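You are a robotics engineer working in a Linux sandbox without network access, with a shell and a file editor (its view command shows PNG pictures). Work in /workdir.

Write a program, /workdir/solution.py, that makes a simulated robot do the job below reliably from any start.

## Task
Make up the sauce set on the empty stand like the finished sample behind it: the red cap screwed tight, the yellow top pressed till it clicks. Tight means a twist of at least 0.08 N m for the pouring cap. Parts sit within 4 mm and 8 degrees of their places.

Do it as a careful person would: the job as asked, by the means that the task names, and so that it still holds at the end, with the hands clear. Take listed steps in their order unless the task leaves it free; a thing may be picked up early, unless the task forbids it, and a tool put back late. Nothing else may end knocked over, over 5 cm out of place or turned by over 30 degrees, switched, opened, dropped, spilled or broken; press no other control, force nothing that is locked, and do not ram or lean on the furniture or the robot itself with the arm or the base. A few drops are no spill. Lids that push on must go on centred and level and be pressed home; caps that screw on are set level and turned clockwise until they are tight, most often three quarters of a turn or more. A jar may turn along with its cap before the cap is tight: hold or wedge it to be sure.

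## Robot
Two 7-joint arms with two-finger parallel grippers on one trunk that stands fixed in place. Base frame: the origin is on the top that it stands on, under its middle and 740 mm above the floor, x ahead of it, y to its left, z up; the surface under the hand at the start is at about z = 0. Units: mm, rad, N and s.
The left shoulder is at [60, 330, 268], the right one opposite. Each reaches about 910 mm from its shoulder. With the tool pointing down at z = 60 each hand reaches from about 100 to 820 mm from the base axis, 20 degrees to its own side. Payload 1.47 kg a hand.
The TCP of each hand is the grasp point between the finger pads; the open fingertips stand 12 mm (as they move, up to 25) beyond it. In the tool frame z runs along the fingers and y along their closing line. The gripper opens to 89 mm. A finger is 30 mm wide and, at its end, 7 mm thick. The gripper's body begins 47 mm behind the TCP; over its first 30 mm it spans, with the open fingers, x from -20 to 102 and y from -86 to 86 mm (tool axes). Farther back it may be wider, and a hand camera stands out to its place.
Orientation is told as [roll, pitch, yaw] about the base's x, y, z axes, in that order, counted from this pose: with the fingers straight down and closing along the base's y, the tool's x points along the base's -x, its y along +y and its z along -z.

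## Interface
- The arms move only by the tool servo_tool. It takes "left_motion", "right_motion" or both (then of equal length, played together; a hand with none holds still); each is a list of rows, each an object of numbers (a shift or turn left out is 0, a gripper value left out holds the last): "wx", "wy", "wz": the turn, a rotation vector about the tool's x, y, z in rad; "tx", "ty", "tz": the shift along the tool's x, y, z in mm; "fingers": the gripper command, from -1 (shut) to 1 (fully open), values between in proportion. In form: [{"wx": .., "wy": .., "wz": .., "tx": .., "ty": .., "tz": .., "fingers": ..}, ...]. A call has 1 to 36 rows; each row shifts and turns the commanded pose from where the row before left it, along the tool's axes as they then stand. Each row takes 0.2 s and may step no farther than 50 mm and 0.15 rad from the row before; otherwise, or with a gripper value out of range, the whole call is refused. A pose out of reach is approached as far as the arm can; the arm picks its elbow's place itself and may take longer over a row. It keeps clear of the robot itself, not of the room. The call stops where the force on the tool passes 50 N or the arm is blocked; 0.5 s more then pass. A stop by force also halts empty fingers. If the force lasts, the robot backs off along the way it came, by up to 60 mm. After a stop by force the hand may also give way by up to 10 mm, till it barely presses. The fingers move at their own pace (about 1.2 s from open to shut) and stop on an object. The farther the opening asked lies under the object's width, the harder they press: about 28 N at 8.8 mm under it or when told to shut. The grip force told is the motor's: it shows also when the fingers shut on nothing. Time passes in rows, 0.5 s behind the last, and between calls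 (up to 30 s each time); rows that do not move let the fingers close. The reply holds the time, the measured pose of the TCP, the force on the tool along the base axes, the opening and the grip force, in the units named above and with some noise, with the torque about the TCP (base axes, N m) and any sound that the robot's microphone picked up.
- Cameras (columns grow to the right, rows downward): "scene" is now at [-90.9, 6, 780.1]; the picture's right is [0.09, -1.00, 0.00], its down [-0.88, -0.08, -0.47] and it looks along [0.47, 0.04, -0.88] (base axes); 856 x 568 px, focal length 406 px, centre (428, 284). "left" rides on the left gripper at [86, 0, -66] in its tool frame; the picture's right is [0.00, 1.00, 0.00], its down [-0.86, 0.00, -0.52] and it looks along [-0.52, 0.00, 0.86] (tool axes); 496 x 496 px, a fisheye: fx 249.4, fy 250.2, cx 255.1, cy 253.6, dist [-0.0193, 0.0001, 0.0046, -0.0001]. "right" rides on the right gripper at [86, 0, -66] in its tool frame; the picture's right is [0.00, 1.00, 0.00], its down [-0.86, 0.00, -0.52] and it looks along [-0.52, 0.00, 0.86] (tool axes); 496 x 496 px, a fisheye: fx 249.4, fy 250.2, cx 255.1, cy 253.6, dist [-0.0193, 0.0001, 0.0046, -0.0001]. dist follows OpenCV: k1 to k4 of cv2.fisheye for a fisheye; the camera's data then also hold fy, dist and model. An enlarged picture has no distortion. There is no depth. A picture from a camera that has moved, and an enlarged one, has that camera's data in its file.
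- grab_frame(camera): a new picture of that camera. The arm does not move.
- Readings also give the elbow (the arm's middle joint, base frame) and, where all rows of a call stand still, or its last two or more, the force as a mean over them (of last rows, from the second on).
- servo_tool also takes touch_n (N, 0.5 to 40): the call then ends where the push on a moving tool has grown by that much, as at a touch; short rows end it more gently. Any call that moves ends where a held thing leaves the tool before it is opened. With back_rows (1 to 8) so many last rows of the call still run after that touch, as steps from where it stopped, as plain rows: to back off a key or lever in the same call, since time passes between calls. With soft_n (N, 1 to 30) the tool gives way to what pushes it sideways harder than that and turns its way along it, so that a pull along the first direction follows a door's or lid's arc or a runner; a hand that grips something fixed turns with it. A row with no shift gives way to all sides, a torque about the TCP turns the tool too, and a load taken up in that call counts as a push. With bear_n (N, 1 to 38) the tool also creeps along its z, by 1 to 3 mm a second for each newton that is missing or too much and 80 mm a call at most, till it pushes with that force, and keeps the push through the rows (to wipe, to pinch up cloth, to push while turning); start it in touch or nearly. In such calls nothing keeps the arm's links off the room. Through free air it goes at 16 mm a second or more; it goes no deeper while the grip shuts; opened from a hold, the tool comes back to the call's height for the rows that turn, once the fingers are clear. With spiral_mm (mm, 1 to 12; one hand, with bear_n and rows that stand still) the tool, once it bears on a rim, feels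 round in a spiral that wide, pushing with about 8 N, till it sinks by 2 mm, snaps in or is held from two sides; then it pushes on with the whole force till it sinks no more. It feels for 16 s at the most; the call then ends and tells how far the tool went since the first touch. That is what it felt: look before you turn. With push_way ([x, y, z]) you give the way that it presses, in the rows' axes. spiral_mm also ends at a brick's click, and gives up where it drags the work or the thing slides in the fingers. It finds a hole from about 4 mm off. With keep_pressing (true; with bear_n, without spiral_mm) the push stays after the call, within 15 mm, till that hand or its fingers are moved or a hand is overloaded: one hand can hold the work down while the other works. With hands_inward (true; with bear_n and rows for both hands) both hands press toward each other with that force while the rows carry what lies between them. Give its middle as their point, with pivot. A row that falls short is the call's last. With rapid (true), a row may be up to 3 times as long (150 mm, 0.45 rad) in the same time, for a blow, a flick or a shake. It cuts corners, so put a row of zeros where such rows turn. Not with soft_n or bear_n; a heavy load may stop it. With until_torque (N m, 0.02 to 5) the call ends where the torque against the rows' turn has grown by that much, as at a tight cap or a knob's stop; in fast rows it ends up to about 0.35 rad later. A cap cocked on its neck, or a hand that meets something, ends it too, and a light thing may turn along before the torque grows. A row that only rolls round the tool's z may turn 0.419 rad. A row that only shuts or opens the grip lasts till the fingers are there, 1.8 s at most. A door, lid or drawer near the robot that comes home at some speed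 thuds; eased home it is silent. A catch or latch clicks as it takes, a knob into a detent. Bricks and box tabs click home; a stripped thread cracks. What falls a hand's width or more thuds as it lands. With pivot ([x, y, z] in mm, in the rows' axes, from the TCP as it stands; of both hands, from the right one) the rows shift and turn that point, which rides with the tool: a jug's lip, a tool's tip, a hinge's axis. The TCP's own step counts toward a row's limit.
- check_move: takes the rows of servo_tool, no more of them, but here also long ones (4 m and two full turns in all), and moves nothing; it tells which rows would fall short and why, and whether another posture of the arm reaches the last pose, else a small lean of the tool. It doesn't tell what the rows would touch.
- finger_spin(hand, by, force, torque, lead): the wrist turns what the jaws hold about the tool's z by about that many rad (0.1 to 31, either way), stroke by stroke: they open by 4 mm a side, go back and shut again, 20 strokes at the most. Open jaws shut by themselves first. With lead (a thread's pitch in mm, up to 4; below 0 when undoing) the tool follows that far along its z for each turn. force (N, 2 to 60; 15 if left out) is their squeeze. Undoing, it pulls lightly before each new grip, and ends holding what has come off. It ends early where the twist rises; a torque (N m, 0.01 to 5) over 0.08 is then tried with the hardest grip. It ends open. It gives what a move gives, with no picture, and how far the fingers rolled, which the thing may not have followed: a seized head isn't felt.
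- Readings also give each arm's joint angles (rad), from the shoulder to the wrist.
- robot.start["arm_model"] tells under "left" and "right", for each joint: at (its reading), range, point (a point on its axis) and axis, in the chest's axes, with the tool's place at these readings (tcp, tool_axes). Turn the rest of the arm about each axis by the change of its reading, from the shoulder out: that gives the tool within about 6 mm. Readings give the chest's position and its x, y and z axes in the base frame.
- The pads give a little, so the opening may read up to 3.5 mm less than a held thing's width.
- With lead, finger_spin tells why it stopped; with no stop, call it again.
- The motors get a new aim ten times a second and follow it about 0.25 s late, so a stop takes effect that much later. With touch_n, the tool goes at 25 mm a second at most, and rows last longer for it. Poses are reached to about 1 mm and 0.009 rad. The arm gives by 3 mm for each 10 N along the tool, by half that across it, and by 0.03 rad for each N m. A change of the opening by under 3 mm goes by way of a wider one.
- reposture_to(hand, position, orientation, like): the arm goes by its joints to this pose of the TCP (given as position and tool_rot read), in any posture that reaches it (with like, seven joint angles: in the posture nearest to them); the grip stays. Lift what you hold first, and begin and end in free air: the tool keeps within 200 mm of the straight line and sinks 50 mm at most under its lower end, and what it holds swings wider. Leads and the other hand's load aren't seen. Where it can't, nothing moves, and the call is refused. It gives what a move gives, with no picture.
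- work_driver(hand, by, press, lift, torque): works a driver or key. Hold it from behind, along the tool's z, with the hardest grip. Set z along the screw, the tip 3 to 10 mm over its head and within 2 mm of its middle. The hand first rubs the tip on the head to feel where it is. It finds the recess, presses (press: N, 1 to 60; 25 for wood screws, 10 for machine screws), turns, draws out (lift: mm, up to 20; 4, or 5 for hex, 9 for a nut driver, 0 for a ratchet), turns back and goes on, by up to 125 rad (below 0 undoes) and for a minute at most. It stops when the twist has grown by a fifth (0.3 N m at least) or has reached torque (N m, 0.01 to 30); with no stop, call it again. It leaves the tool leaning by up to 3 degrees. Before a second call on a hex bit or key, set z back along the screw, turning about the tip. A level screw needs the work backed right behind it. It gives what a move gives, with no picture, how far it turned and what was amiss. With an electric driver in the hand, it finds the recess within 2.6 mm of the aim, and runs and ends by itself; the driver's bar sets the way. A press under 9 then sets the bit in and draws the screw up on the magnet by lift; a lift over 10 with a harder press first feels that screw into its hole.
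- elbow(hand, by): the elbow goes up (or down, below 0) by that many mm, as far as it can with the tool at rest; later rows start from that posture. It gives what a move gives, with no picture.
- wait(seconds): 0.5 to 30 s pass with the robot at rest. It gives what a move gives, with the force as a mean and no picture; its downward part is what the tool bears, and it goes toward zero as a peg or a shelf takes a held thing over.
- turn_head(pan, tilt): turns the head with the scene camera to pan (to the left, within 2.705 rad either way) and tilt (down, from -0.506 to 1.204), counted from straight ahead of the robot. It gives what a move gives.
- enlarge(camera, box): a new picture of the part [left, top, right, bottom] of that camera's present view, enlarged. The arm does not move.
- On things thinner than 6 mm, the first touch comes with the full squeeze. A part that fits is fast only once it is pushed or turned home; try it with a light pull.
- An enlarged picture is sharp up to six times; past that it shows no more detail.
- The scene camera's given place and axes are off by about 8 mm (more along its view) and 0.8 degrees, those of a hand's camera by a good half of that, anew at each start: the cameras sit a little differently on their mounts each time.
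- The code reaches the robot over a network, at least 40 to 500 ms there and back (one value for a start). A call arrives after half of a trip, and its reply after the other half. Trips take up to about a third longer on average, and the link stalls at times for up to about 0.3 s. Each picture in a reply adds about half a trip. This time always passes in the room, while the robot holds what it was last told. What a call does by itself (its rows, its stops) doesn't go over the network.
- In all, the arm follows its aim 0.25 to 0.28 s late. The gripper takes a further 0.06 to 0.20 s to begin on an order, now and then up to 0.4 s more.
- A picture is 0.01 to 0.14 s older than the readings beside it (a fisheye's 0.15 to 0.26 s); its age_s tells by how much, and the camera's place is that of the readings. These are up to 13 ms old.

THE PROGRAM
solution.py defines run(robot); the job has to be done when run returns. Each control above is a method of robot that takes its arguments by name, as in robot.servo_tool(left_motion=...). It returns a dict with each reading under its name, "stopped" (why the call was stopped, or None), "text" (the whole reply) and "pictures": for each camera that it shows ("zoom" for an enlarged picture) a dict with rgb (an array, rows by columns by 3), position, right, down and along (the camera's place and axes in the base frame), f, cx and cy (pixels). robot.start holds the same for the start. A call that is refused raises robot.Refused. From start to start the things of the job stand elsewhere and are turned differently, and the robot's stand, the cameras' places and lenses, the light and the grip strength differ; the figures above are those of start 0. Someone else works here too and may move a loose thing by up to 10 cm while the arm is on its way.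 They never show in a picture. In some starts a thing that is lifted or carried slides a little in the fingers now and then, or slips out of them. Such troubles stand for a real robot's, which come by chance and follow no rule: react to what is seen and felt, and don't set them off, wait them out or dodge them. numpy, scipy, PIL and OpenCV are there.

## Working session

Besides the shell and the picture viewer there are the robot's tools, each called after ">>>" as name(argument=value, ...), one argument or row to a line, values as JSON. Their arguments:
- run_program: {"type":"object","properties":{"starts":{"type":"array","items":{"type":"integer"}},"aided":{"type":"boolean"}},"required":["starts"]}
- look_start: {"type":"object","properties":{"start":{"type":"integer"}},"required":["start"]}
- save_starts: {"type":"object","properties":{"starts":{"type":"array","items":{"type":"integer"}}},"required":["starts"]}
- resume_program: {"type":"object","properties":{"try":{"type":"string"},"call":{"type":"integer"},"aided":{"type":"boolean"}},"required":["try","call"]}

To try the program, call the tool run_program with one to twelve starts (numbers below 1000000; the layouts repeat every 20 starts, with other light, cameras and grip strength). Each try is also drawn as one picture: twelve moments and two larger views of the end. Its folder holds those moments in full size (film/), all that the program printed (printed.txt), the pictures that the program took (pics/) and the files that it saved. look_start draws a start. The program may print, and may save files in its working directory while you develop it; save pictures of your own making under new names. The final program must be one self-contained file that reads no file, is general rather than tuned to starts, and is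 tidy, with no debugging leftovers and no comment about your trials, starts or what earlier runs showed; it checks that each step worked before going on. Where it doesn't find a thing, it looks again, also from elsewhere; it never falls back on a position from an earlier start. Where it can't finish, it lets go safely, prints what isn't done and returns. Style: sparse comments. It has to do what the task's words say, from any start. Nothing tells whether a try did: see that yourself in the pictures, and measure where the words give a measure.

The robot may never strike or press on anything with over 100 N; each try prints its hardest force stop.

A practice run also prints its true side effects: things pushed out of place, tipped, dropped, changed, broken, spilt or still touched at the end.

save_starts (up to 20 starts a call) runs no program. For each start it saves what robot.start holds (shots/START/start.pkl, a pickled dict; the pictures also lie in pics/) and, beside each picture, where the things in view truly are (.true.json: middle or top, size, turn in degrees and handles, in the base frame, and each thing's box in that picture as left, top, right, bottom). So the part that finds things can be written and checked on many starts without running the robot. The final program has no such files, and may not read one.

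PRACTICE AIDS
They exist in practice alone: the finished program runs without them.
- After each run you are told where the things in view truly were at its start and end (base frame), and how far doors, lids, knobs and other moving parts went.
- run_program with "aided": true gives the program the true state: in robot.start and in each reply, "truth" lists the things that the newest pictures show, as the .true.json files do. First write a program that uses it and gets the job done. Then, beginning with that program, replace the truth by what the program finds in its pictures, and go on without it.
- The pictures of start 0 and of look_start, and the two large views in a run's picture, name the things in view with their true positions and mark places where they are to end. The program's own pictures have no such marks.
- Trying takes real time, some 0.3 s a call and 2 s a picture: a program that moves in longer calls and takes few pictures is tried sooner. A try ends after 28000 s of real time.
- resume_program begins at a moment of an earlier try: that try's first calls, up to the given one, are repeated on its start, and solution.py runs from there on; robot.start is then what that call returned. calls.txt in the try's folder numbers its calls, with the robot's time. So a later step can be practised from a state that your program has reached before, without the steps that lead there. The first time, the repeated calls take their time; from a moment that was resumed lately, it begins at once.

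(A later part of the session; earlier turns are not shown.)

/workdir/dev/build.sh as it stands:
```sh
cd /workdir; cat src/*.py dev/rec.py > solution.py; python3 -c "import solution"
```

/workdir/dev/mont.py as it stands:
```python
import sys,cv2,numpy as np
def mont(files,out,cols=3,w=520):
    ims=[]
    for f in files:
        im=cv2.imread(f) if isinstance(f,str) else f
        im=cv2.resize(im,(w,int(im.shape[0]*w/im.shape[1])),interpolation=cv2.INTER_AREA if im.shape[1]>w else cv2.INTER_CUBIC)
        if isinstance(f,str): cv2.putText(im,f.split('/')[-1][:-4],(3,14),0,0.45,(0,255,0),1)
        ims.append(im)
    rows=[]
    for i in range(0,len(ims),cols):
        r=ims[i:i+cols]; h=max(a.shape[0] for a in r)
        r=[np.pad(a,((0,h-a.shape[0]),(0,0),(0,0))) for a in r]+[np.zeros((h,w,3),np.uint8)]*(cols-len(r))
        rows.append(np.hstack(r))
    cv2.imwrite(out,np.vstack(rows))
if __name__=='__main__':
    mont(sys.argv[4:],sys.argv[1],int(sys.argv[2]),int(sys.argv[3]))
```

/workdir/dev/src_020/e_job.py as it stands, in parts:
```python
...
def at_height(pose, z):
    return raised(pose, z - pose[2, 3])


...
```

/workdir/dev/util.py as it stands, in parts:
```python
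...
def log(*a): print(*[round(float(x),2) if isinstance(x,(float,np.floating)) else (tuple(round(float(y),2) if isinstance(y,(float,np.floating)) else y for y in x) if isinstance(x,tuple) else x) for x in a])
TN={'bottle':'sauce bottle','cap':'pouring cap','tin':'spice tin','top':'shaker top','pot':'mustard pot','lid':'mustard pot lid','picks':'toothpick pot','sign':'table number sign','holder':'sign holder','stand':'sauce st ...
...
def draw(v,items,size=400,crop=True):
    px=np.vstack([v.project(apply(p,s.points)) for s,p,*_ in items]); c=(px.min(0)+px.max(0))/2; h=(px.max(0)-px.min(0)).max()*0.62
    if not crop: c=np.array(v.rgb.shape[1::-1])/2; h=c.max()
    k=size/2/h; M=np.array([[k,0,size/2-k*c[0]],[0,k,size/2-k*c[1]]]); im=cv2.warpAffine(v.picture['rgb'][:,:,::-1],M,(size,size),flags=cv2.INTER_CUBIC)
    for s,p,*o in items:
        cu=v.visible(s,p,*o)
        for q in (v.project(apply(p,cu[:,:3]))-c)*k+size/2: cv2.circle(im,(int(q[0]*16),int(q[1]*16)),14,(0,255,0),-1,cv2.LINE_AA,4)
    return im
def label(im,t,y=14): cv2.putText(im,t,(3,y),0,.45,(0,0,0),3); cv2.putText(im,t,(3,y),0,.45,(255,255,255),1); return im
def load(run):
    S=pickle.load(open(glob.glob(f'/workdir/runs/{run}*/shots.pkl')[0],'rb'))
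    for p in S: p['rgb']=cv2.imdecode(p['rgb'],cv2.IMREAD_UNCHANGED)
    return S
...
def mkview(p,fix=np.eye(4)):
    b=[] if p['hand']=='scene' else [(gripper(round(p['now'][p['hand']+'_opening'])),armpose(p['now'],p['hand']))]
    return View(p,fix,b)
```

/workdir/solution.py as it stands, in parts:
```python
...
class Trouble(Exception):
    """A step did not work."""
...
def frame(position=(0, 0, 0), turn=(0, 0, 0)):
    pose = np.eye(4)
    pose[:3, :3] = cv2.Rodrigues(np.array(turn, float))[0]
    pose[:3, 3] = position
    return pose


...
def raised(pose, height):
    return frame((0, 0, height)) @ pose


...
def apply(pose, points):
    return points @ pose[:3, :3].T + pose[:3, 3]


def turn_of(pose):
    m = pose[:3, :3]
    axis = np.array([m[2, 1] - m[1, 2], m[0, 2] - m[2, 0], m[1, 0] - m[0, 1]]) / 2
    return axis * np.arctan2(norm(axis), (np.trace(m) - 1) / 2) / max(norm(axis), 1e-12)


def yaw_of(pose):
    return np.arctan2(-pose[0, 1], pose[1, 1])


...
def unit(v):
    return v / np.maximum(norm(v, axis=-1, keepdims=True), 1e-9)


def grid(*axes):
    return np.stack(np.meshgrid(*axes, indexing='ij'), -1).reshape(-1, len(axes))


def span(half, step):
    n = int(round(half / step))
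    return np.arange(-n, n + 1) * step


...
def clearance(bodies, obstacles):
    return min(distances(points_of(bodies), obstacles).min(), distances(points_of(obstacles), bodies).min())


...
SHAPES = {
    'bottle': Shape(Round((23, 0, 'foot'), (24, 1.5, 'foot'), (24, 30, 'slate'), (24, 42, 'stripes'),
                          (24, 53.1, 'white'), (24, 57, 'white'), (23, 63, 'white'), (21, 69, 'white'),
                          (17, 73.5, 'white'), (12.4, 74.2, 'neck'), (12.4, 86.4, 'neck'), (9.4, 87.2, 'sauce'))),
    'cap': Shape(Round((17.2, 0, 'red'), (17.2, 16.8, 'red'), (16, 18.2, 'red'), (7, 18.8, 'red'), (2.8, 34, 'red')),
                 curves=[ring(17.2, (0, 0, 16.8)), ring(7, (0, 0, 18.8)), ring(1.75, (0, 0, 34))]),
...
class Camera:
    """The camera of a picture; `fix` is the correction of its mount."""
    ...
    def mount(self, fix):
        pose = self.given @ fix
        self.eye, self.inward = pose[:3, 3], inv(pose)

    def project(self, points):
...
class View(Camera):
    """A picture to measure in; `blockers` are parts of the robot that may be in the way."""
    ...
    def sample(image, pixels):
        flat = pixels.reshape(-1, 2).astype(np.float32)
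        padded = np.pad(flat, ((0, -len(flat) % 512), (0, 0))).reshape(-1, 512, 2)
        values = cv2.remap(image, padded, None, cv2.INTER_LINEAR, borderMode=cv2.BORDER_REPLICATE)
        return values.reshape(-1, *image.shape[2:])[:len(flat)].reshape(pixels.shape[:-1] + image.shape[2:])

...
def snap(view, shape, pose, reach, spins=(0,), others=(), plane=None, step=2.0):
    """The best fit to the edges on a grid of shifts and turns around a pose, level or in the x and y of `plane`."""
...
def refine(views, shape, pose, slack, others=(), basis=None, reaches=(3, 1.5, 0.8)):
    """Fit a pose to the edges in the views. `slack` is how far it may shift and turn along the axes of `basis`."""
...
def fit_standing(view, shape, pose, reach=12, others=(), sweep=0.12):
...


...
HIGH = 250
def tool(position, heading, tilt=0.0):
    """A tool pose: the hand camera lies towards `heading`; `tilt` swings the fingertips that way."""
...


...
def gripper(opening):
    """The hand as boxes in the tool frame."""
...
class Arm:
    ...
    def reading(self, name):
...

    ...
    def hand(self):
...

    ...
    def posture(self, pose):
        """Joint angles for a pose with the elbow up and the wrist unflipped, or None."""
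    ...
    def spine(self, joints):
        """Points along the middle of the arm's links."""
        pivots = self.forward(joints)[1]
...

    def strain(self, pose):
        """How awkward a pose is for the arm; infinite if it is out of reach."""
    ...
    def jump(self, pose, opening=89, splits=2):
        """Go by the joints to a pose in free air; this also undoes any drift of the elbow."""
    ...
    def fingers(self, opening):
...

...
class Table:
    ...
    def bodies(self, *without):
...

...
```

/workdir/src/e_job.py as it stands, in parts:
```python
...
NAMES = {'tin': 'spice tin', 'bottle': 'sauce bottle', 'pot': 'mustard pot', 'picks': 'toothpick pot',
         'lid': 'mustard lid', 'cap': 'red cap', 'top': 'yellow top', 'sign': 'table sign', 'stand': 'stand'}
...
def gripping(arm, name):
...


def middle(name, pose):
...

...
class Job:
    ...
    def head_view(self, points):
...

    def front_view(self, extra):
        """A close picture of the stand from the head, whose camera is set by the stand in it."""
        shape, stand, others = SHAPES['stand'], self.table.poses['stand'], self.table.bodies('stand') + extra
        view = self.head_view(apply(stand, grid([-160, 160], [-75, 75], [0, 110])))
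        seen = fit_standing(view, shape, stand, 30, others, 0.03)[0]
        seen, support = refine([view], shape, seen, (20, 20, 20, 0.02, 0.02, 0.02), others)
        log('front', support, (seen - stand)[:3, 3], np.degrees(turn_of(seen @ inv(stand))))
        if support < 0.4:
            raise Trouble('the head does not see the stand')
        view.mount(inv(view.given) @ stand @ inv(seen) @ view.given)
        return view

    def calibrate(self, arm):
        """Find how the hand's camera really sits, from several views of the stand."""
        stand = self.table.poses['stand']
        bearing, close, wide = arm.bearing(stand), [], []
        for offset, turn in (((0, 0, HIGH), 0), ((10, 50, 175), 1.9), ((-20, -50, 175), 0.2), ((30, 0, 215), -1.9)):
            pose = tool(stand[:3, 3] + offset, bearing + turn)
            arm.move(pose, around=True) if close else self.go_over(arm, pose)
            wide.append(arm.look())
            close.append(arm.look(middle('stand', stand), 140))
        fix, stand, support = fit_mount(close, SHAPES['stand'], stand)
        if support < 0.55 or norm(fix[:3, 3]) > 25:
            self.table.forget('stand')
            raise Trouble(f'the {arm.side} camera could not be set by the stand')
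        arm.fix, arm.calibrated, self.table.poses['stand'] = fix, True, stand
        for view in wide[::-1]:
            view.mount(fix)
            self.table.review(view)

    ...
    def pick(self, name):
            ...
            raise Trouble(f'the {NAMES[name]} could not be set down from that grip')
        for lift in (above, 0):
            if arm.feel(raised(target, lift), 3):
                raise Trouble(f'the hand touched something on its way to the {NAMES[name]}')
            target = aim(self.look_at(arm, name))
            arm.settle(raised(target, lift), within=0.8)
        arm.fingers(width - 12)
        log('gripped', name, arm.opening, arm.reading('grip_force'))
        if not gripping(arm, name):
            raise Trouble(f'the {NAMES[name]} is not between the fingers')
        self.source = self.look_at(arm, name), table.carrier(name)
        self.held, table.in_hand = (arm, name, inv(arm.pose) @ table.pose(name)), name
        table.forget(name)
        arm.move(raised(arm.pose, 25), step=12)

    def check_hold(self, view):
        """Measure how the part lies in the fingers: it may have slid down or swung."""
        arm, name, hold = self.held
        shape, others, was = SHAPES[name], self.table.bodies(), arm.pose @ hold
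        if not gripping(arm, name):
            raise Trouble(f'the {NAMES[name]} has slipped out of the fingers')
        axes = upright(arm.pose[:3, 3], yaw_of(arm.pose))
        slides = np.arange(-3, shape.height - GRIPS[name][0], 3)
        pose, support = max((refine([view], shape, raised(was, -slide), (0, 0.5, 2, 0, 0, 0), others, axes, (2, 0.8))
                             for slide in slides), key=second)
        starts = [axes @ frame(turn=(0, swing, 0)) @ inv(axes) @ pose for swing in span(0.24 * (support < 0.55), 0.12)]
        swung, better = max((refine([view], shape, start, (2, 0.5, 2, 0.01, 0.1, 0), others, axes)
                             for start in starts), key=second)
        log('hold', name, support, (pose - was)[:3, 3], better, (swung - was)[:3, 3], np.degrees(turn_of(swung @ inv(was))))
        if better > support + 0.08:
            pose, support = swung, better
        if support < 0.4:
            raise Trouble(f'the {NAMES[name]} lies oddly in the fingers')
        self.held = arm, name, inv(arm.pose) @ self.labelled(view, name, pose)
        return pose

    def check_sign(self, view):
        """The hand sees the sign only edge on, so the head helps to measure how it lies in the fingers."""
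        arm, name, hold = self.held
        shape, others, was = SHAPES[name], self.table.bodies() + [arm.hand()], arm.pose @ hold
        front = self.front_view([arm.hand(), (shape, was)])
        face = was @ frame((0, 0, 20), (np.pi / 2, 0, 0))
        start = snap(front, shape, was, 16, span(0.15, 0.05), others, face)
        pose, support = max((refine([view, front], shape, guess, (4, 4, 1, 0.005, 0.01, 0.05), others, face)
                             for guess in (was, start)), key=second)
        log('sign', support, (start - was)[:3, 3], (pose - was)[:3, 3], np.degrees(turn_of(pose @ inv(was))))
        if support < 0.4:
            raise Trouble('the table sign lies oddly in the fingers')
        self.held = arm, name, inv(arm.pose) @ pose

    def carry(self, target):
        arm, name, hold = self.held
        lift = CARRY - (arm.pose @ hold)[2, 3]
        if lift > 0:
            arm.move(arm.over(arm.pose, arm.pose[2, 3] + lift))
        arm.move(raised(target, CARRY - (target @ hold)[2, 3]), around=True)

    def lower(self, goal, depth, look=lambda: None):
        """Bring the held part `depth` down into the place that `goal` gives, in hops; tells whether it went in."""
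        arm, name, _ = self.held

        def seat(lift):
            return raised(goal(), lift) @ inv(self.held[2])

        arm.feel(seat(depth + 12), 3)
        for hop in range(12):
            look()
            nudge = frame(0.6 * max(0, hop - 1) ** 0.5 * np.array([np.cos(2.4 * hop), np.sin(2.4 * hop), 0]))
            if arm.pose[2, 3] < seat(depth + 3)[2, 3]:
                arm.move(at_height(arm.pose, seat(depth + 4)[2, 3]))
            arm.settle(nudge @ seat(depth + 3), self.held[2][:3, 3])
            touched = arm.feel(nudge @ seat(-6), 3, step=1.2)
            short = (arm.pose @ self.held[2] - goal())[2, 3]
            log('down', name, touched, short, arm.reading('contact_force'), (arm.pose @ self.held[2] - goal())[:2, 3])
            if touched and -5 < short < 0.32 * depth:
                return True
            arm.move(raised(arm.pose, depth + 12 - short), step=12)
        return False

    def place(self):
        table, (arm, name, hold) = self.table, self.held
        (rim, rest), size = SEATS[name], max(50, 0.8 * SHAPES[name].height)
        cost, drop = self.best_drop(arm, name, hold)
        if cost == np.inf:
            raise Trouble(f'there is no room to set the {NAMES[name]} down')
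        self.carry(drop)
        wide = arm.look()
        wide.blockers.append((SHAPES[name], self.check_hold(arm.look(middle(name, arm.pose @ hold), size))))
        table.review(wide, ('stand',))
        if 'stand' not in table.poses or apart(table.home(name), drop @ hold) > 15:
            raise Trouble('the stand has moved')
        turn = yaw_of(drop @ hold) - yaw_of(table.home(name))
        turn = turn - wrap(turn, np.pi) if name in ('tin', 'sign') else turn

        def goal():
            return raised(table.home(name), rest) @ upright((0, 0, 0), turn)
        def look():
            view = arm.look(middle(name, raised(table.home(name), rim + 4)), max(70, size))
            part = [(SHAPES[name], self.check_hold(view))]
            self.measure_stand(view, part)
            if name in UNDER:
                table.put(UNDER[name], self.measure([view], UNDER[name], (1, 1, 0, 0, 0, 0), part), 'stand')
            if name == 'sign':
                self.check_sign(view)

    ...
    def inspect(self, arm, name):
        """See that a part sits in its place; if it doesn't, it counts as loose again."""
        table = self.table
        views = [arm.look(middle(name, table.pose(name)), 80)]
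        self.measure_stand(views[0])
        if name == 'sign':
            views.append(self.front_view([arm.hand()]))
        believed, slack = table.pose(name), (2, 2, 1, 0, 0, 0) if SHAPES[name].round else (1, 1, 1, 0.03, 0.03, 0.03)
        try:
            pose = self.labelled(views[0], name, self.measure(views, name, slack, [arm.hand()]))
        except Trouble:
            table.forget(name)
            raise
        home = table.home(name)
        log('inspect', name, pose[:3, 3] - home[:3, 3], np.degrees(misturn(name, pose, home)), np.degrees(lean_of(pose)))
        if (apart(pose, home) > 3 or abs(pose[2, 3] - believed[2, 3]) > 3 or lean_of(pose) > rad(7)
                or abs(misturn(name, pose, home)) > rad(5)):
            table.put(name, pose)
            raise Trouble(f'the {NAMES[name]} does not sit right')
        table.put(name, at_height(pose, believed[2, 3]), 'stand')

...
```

View /workdir/dev/m.png

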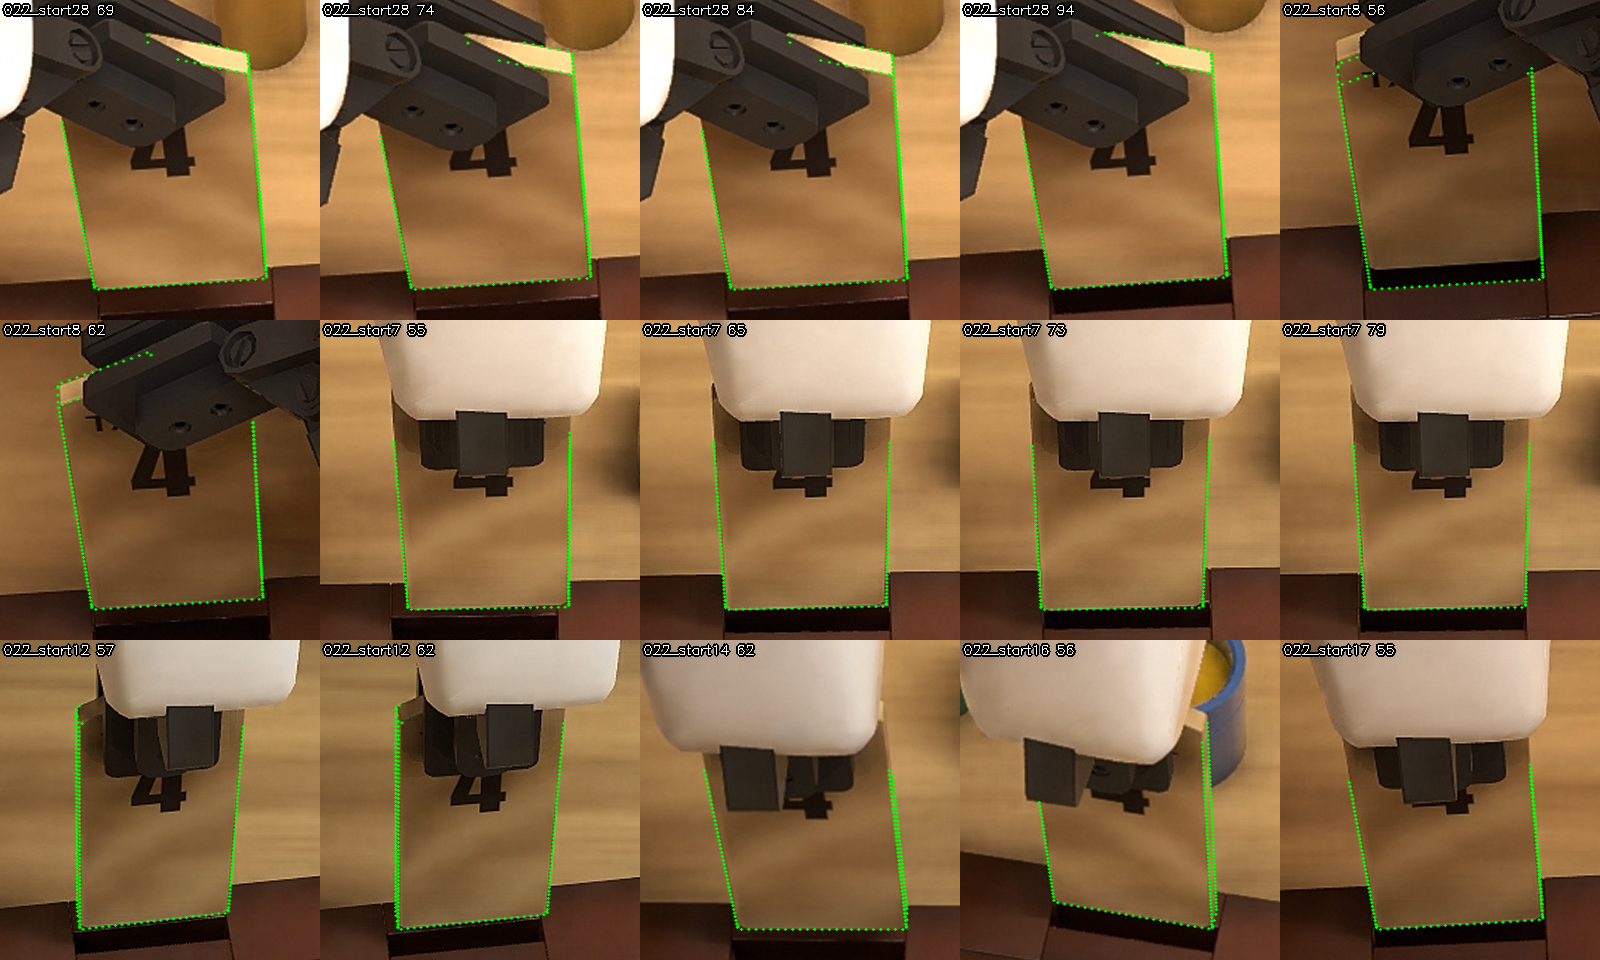

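```bash
cd /workdir && export OMP_NUM_THREADS=1 OPENBLAS_NUM_THREADS=1 && cat > dev/ed.py <<'E'
def sub(path, old, new, count=1):
    path='/workdir/src/'+path; s=open(path).read()
    assert s.count(old)>=1, (path, old)
    open(path,'w').write(s.replace(old,new,count))
def between(path, a, b, new):
    path='/workdir/src/'+path; s=open(path).read(); i=s.index(a); j=s.index(b,i)
    open(path,'w').write(s[:i]+new+s[j:])
E
python3 - <<'E'
import sys; sys.path.insert(0,'dev')
from ed import *
J='e_job.py'
between(J,'    def front_view(self, extra):','    def calibrate(self','''    def watch(self, arm, busy, place):
        """Bring a hand to where its camera sees the face of a sign that the other hand has at that place."""
        links, obstacles = busy.spine(busy.reading('joint angles')), [busy.hand()] + self.table.fixtures
        poses = [tool(apply(at_height(place, HIGH), 200 * np.array([np.sin(a), np.cos(a), 0])), yaw_of(place) - a + flip)
                 for a in grid([0, np.pi], span(0.5, 0.5)).sum(1) for flip in (0, np.pi)]
        for pose in sorted(poses, key=arm.strain):
            if (arm.strain(pose) < np.inf and clearance([(gripper(40), pose)], obstacles) > 30
                    and norm(arm.spine(arm.posture(pose))[:, None] - links, axis=2).min() > 150):
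                return arm.jump(pose, 40)
        raise Trouble('there is no room to look at the table sign')

    def front_view(self, arm, extra):
        """A close picture of the sign's place from the head, or from the idle hand if the head sees it edge on."""
        shape, stand, home = SHAPES['stand'], self.table.poses['stand'], self.table.home('sign')
        idle, others = self.arms[arm is self.arms[0]], self.table.bodies('stand') + [arm.hand()] + extra
        if abs(unit(self.head.eye - home[:3, 3]) @ home[:3, 1]) > 0.3:
            view = self.head_view(apply(stand, grid([-160, 160], [-75, 75], [0, 110])))
        else:
            if idle.parked:
                self.watch(idle, arm, home)
            view = idle.look(middle('sign', home), 120)
        seen = fit_standing(view, shape, stand, 30, others, 0.03)[0]
        seen, support = refine([view], shape, seen, (20, 20, 20, 0.02, 0.02, 0.02), others)
        log('front', support, (seen - stand)[:3, 3], np.degrees(turn_of(seen @ inv(stand))))
        if support < 0.4:
            raise Trouble('the stand is not to be seen from the front')
        view.mount(inv(view.given) @ stand @ inv(seen) @ inv(view.inward))
        return view

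''')
between(J,'    def check_sign(self, view):','    def carry(self','''    def check_sign(self, view):
        """The hand sees the sign only edge on, so it takes a second view to tell how it lies in the fingers."""
        arm, name, hold = self.held
        shape, others, was = SHAPES[name], self.table.bodies() + [arm.hand()], arm.pose @ hold
        front, face = self.front_view(arm, [(shape, was)]), was @ frame((0, 0, 20), (np.pi / 2, 0, 0))
        start = snap(front, shape, was, 24, span(0.15, 0.05), others, face)

        def fit(guess):
            """The dark slot must not be taken for the sign's foot."""
            pose, support = refine([view, front], shape, guess, (4, 4, 1, 0.005, 0.01, 0.05), others, face, (2, 0.8))
            rows = apply(pose, grid(span(18, 3), [3 * np.sign(apply(inv(pose), front.eye)[1])], [2, 5, 20]))
            light = np.median(front.sample(front.lab, front.project(rows))[:, 0].reshape(-1, 3), 0)
            return pose, support * min(1, light.min() / light[2] + 0.3)

        pose, support = max(map(fit, [was] + [raised(start, z) for z in span(12, 3)]), key=second)
        log('sign', support, (start - was)[:3, 3], (pose - was)[:3, 3], np.degrees(turn_of(pose @ inv(was))))
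        if support < 0.4:
            raise Trouble('the table sign lies oddly in the fingers')
        self.held = arm, name, inv(arm.pose) @ pose

''')
sub(J,'''        if not gripping(arm, name):
            raise Trouble(f'the {NAMES[name]} has slipped out of the fingers')
        axes =''','''        axes =''')
sub(J,'''    def check_hold(self, view):''','''    def check_grip(self):
        arm, name, _ = self.held
        if not gripping(arm, name):
            raise Trouble(f'the {NAMES[name]} has slipped out of the fingers')

    def check_hold(self, view):''')
sub(J,'''        self.carry(drop)
        wide''','''        self.carry(drop)
        self.check_grip()
        wide''')
sub(J,'''        for hop in range(12):
            look()''','''        for hop in range(12):
            self.check_grip()
            look()''')
sub(J,'''            part = [(SHAPES[name], self.check_hold(view))]
''','''            part = [(SHAPES[name], arm.pose @ self.held[2] if name == 'sign' else self.check_hold(view))]
''')
sub(J,'''views.append(self.front_view([arm.hand()]))''','''views.append(self.front_view(arm, []))''')
E
cat > dev/t22.py <<'E'
from util import *
class Fake: pass
ims=[]
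for run in sys.argv[1:]:
    S=load(run); r=Fake(); r.start=pickle.load(open('shots/0/start.pkl','rb')); j=Job(r)
    for a,b in zip(S,S[1:]):
        if b['hand']!=a['hand'] and b['held'] and b['held'][0]=='sign':
            j.rig.now=a['now']; arm=j.arms[0]; j.table.poses={n:p for n,p in b['poses'].items() if n!='card'}; j.table.riders={}
            view=mkview(a,a['fix'][a['hand']]); j.held=arm,'sign',b['held'][1]; was=arm.pose@j.held[2]
            front=View(b) if b['hand']=='scene' else mkview(b,b['fix'][b['hand']])
            j.head=Camera(r.start['pictures']['scene']); j.head_view=lambda p:front; j.arms[1].parked=False; j.arms[1].look=lambda *a:front
            t0=time.time(); j.check_sign(view); pose=arm.pose@j.held[2]; t=np.array(b['truth'][TN['sign']]['centre'])
            log('=====',run,b['n'],(t-middle('sign',was))@was[:3,:3],(t-middle('sign',pose))@was[:3,:3],time.time()-t0)
            ims.append(label(draw(front,[(SHAPES['sign'],pose,j.table.bodies()+[arm.hand()])],320),run+' %d'%b['n']))
cv2.imwrite('dev/m.png',np.vstack([np.hstack((ims+[ims[0]*0]*5)[i:i+5]) for i in range(0,len(ims),5)]))
E
python3 dev/t22.py 022_start28 022_start8 022_start7 022_start12 022_start14 022_start16 022_start17 | grep -v front | cut -c1-100 | paste - - | awk '{$3=$4=$5=$6=$7=$8=$9=$10=$11=""; print}' | sed 's/ .*=====/ =/; ' ; sh dev/build.sh && echo "STEPS=('sign',)" >> solution.py
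```

```text
sign = 022_start28 69 [-0.31 -0.46 9.27] [ 0.14 -0.72 0.69] 0.97Traceback (most recent call last):
  File "/workdir/dev/t22.py", line 9, in <module>
    view=mkview(a,a['fix'][a['hand']]); j.held=arm,'sign',b['held'][1]; was=arm.pose@j.held[2]
                  ~~~~~~~~^^^^^^^^^^^
KeyError: 'scene'
```

>>> run_program(
  starts=[5,25,45,65],
  aided=true,
)

```text
start 5: the program ran to its end; ended at 133 s after 69 calls; force stops 0; side effects: none; picture: runs/023_start5/film.png
truly, at the start (base frame, mm): sauce stand middle [300.0, -70.0, 15.0], turned 171.0 degrees; sauce bottle middle [72.0, -208.0, 44.0], turned 79.0 degrees; spice tin middle [206.0, 297.0, 31.0], turned -126.0 degrees; mustard pot middle [343.0, -283.0, 23.0], turned 106.0 degrees; toothpick pot middle [394.0, 61.0, 33.0], turned -68.0 degrees; table number sign middle [290.0, 209.0, 66.0], turned -77.0 degrees; mustard pot lid middle [296.0, 86.0, 14.0], turned 59.0 degrees; pouring cap middle [90.0, 25.0, 17.0], turned -52.0 degrees; shaker top middle [321.0, -202.0, 7.0], turned -157.0 degrees; sample pouring cap middle [514.0, 62.0, 101.0], turned -90.0 degrees; sample sauce bottle middle [514.0, 62.0, 54.0], turned -90.0 degrees; sample shaker top middle [514.0, -6.0, 69.0], turned 0.0 degrees; sample mustard pot lid middle [514.0, -70.0, 63.0], turned -90.0 degrees; sign holder middle [290.0, 209.0, 12.0], turned -77.0 degrees; sample toothpick pot middle [514.0, -130.0, 43.0], turned -90.0 degrees; sample spice tin middle [514.0, -6.0, 41.0], turned 0.0 degrees
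truly, at the end (base frame, mm): sauce stand middle [300.0, -70.0, 15.0], turned 171.0 degrees; sauce bottle middle [72.0, -208.0, 44.0], turned 79.0 degrees; spice tin middle [206.0, 297.0, 31.0], turned -126.0 degrees; mustard pot middle [343.0, -283.0, 23.0], turned 106.0 degrees; toothpick pot middle [394.0, 61.0, 33.0], turned -68.0 degrees; table number sign middle [295.0, -103.0, 68.0], turned -9.0 degrees; mustard pot lid middle [296.0, 86.0, 14.0], turned 59.0 degrees; pouring cap middle [90.0, 25.0, 17.0], turned -52.0 degrees; shaker top middle [321.0, -202.0, 7.0], turned -157.0 degrees
The sauce set is made up.

start 25: the program ran to its end; ended at 145 s after 89 calls; force stops 0; side effects: none; picture: runs/023_start25/film.png
truly, at the start (base frame, mm): sauce stand middle [300.0, -70.0, 15.0], turned 171.0 degrees; sauce bottle middle [72.0, -208.0, 44.0], turned 79.0 degrees; spice tin middle [206.0, 297.0, 31.0], turned -126.0 degrees; mustard pot middle [343.0, -283.0, 23.0], turned 106.0 degrees; toothpick pot middle [394.0, 61.0, 33.0], turned -68.0 degrees; table number sign middle [290.0, 209.0, 66.0], turned -77.0 degrees; mustard pot lid middle [296.0, 86.0, 14.0], turned 59.0 degrees; pouring cap middle [90.0, 25.0, 17.0], turned -52.0 degrees; shaker top middle [321.0, -202.0, 7.0], turned -157.0 degrees; sample pouring cap middle [514.0, 62.0, 101.0], turned -90.0 degrees; sign holder middle [290.0, 209.0, 12.0], turned -77.0 degrees; sample sauce bottle middle [514.0, 62.0, 54.0], turned -90.0 degrees; sample mustard pot lid middle [514.0, -70.0, 63.0], turned -90.0 degrees; sample shaker top middle [514.0, -6.0, 69.0], turned 0.0 degrees; sample toothpick pot middle [514.0, -130.0, 43.0], turned -90.0 degrees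; sample table number sign middle [564.0, -30.0, 68.0], turned -90.0 degrees
truly, at the end (base frame, mm): sauce stand middle [300.0, -70.0, 15.0], turned 171.0 degrees; sauce bottle middle [72.0, -208.0, 44.0], turned 79.0 degrees; spice tin middle [206.0, 297.0, 31.0], turned -126.0 degrees; mustard pot middle [343.0, -283.0, 23.0], turned 106.0 degrees; toothpick pot middle [394.0, 61.0, 33.0], turned -68.0 degrees; table number sign middle [295.0, -104.0, 68.0], turned -9.0 degrees; mustard pot lid middle [296.0, 86.0, 14.0], turned 59.0 degrees; pouring cap middle [90.0, 25.0, 17.0], turned -52.0 degrees; shaker top middle [321.0, -202.0, 7.0], turned -157.0 degrees
The sauce set is made up.

start 45: the program ran to its end; ended at 134 s after 73 calls; force stops 0; side effects: none; picture: runs/023_start45/film.png
truly, at the start (base frame, mm): sauce stand middle [300.0, -70.0, 15.0], turned 171.0 degrees; sauce bottle middle [72.0, -208.0, 44.0], turned 79.0 degrees; spice tin middle [206.0, 297.0, 31.0], turned -126.0 degrees; mustard pot middle [343.0, -283.0, 23.0], turned 106.0 degrees; toothpick pot middle [394.0, 61.0, 33.0], turned -68.0 degrees; table number sign middle [290.0, 209.0, 66.0], turned -77.0 degrees; mustard pot lid middle [296.0, 86.0, 14.0], turned 59.0 degrees; pouring cap middle [90.0, 25.0, 17.0], turned -52.0 degrees; shaker top middle [321.0, -202.0, 7.0], turned -157.0 degrees; sample pouring cap middle [514.0, 62.0, 101.0], turned -90.0 degrees; sample sauce bottle middle [514.0, 62.0, 54.0], turned -90.0 degrees; sample toothpick pot middle [514.0, -130.0, 43.0], turned -90.0 degrees; sample shaker top middle [514.0, -6.0, 69.0], turned 0.0 degrees; sample mustard pot lid middle [514.0, -70.0, 63.0], turned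 -90.0 degrees; sign holder middle [290.0, 209.0, 12.0], turned -77.0 degrees; sample spice tin middle [514.0, -6.0, 41.0], turned 0.0 degrees
truly, at the end (base frame, mm): sauce stand middle [300.0, -70.0, 15.0], turned 171.0 degrees; sauce bottle middle [72.0, -208.0, 44.0], turned 79.0 degrees; spice tin middle [206.0, 297.0, 31.0], turned -126.0 degrees; mustard pot middle [343.0, -283.0, 23.0], turned 106.0 degrees; toothpick pot middle [394.0, 61.0, 33.0], turned -68.0 degrees; table number sign middle [294.0, -103.0, 68.0], turned -9.0 degrees; mustard pot lid middle [296.0, 86.0, 14.0], turned 59.0 degrees; pouring cap middle [90.0, 25.0, 17.0], turned -52.0 degrees; shaker top middle [321.0, -202.0, 7.0], turned -157.0 degrees
The sauce set is made up.

start 65: the program ran to its end; ended at 166 s after 85 calls; force stops 0; side effects: none; picture: runs/023_start65/film.png
truly, at the start (base frame, mm): sauce stand middle [300.0, -70.0, 15.0], turned 171.0 degrees; sauce bottle middle [72.0, -208.0, 44.0], turned 79.0 degrees; spice tin middle [206.0, 297.0, 31.0], turned -126.0 degrees; mustard pot middle [343.0, -283.0, 23.0], turned 106.0 degrees; toothpick pot middle [394.0, 61.0, 33.0], turned -68.0 degrees; table number sign middle [290.0, 209.0, 66.0], turned -77.0 degrees; mustard pot lid middle [296.0, 86.0, 14.0], turned 59.0 degrees; pouring cap middle [90.0, 25.0, 17.0], turned -52.0 degrees; shaker top middle [321.0, -202.0, 7.0], turned -157.0 degrees; sample pouring cap middle [514.0, 62.0, 101.0], turned -90.0 degrees; sample sauce bottle middle [514.0, 62.0, 54.0], turned -90.0 degrees; sign holder middle [290.0, 209.0, 12.0], turned -77.0 degrees; sample shaker top middle [514.0, -6.0, 69.0], turned 0.0 degrees; sample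 spice tin middle [514.0, -6.0, 41.0], turned 0.0 degrees; sample mustard pot lid middle [514.0, -70.0, 63.0], turned -90.0 degrees; sample table number sign middle [564.0, -30.0, 68.0], turned -90.0 degrees
truly, at the end (base frame, mm): sauce stand middle [300.0, -70.0, 15.0], turned 171.0 degrees; sauce bottle middle [72.0, -208.0, 44.0], turned 79.0 degrees; spice tin middle [206.0, 297.0, 31.0], turned -126.0 degrees; mustard pot middle [343.0, -283.0, 23.0], turned 106.0 degrees; toothpick pot middle [394.0, 61.0, 33.0], turned -68.0 degrees; table number sign middle [295.0, -102.0, 68.0], turned -9.0 degrees; mustard pot lid middle [296.0, 86.0, 14.0], turned 59.0 degrees; pouring cap middle [90.0, 25.0, 17.0], turned -52.0 degrees; shaker top middle [321.0, -202.0, 7.0], turned -157.0 degrees
The sauce set is made up.
```

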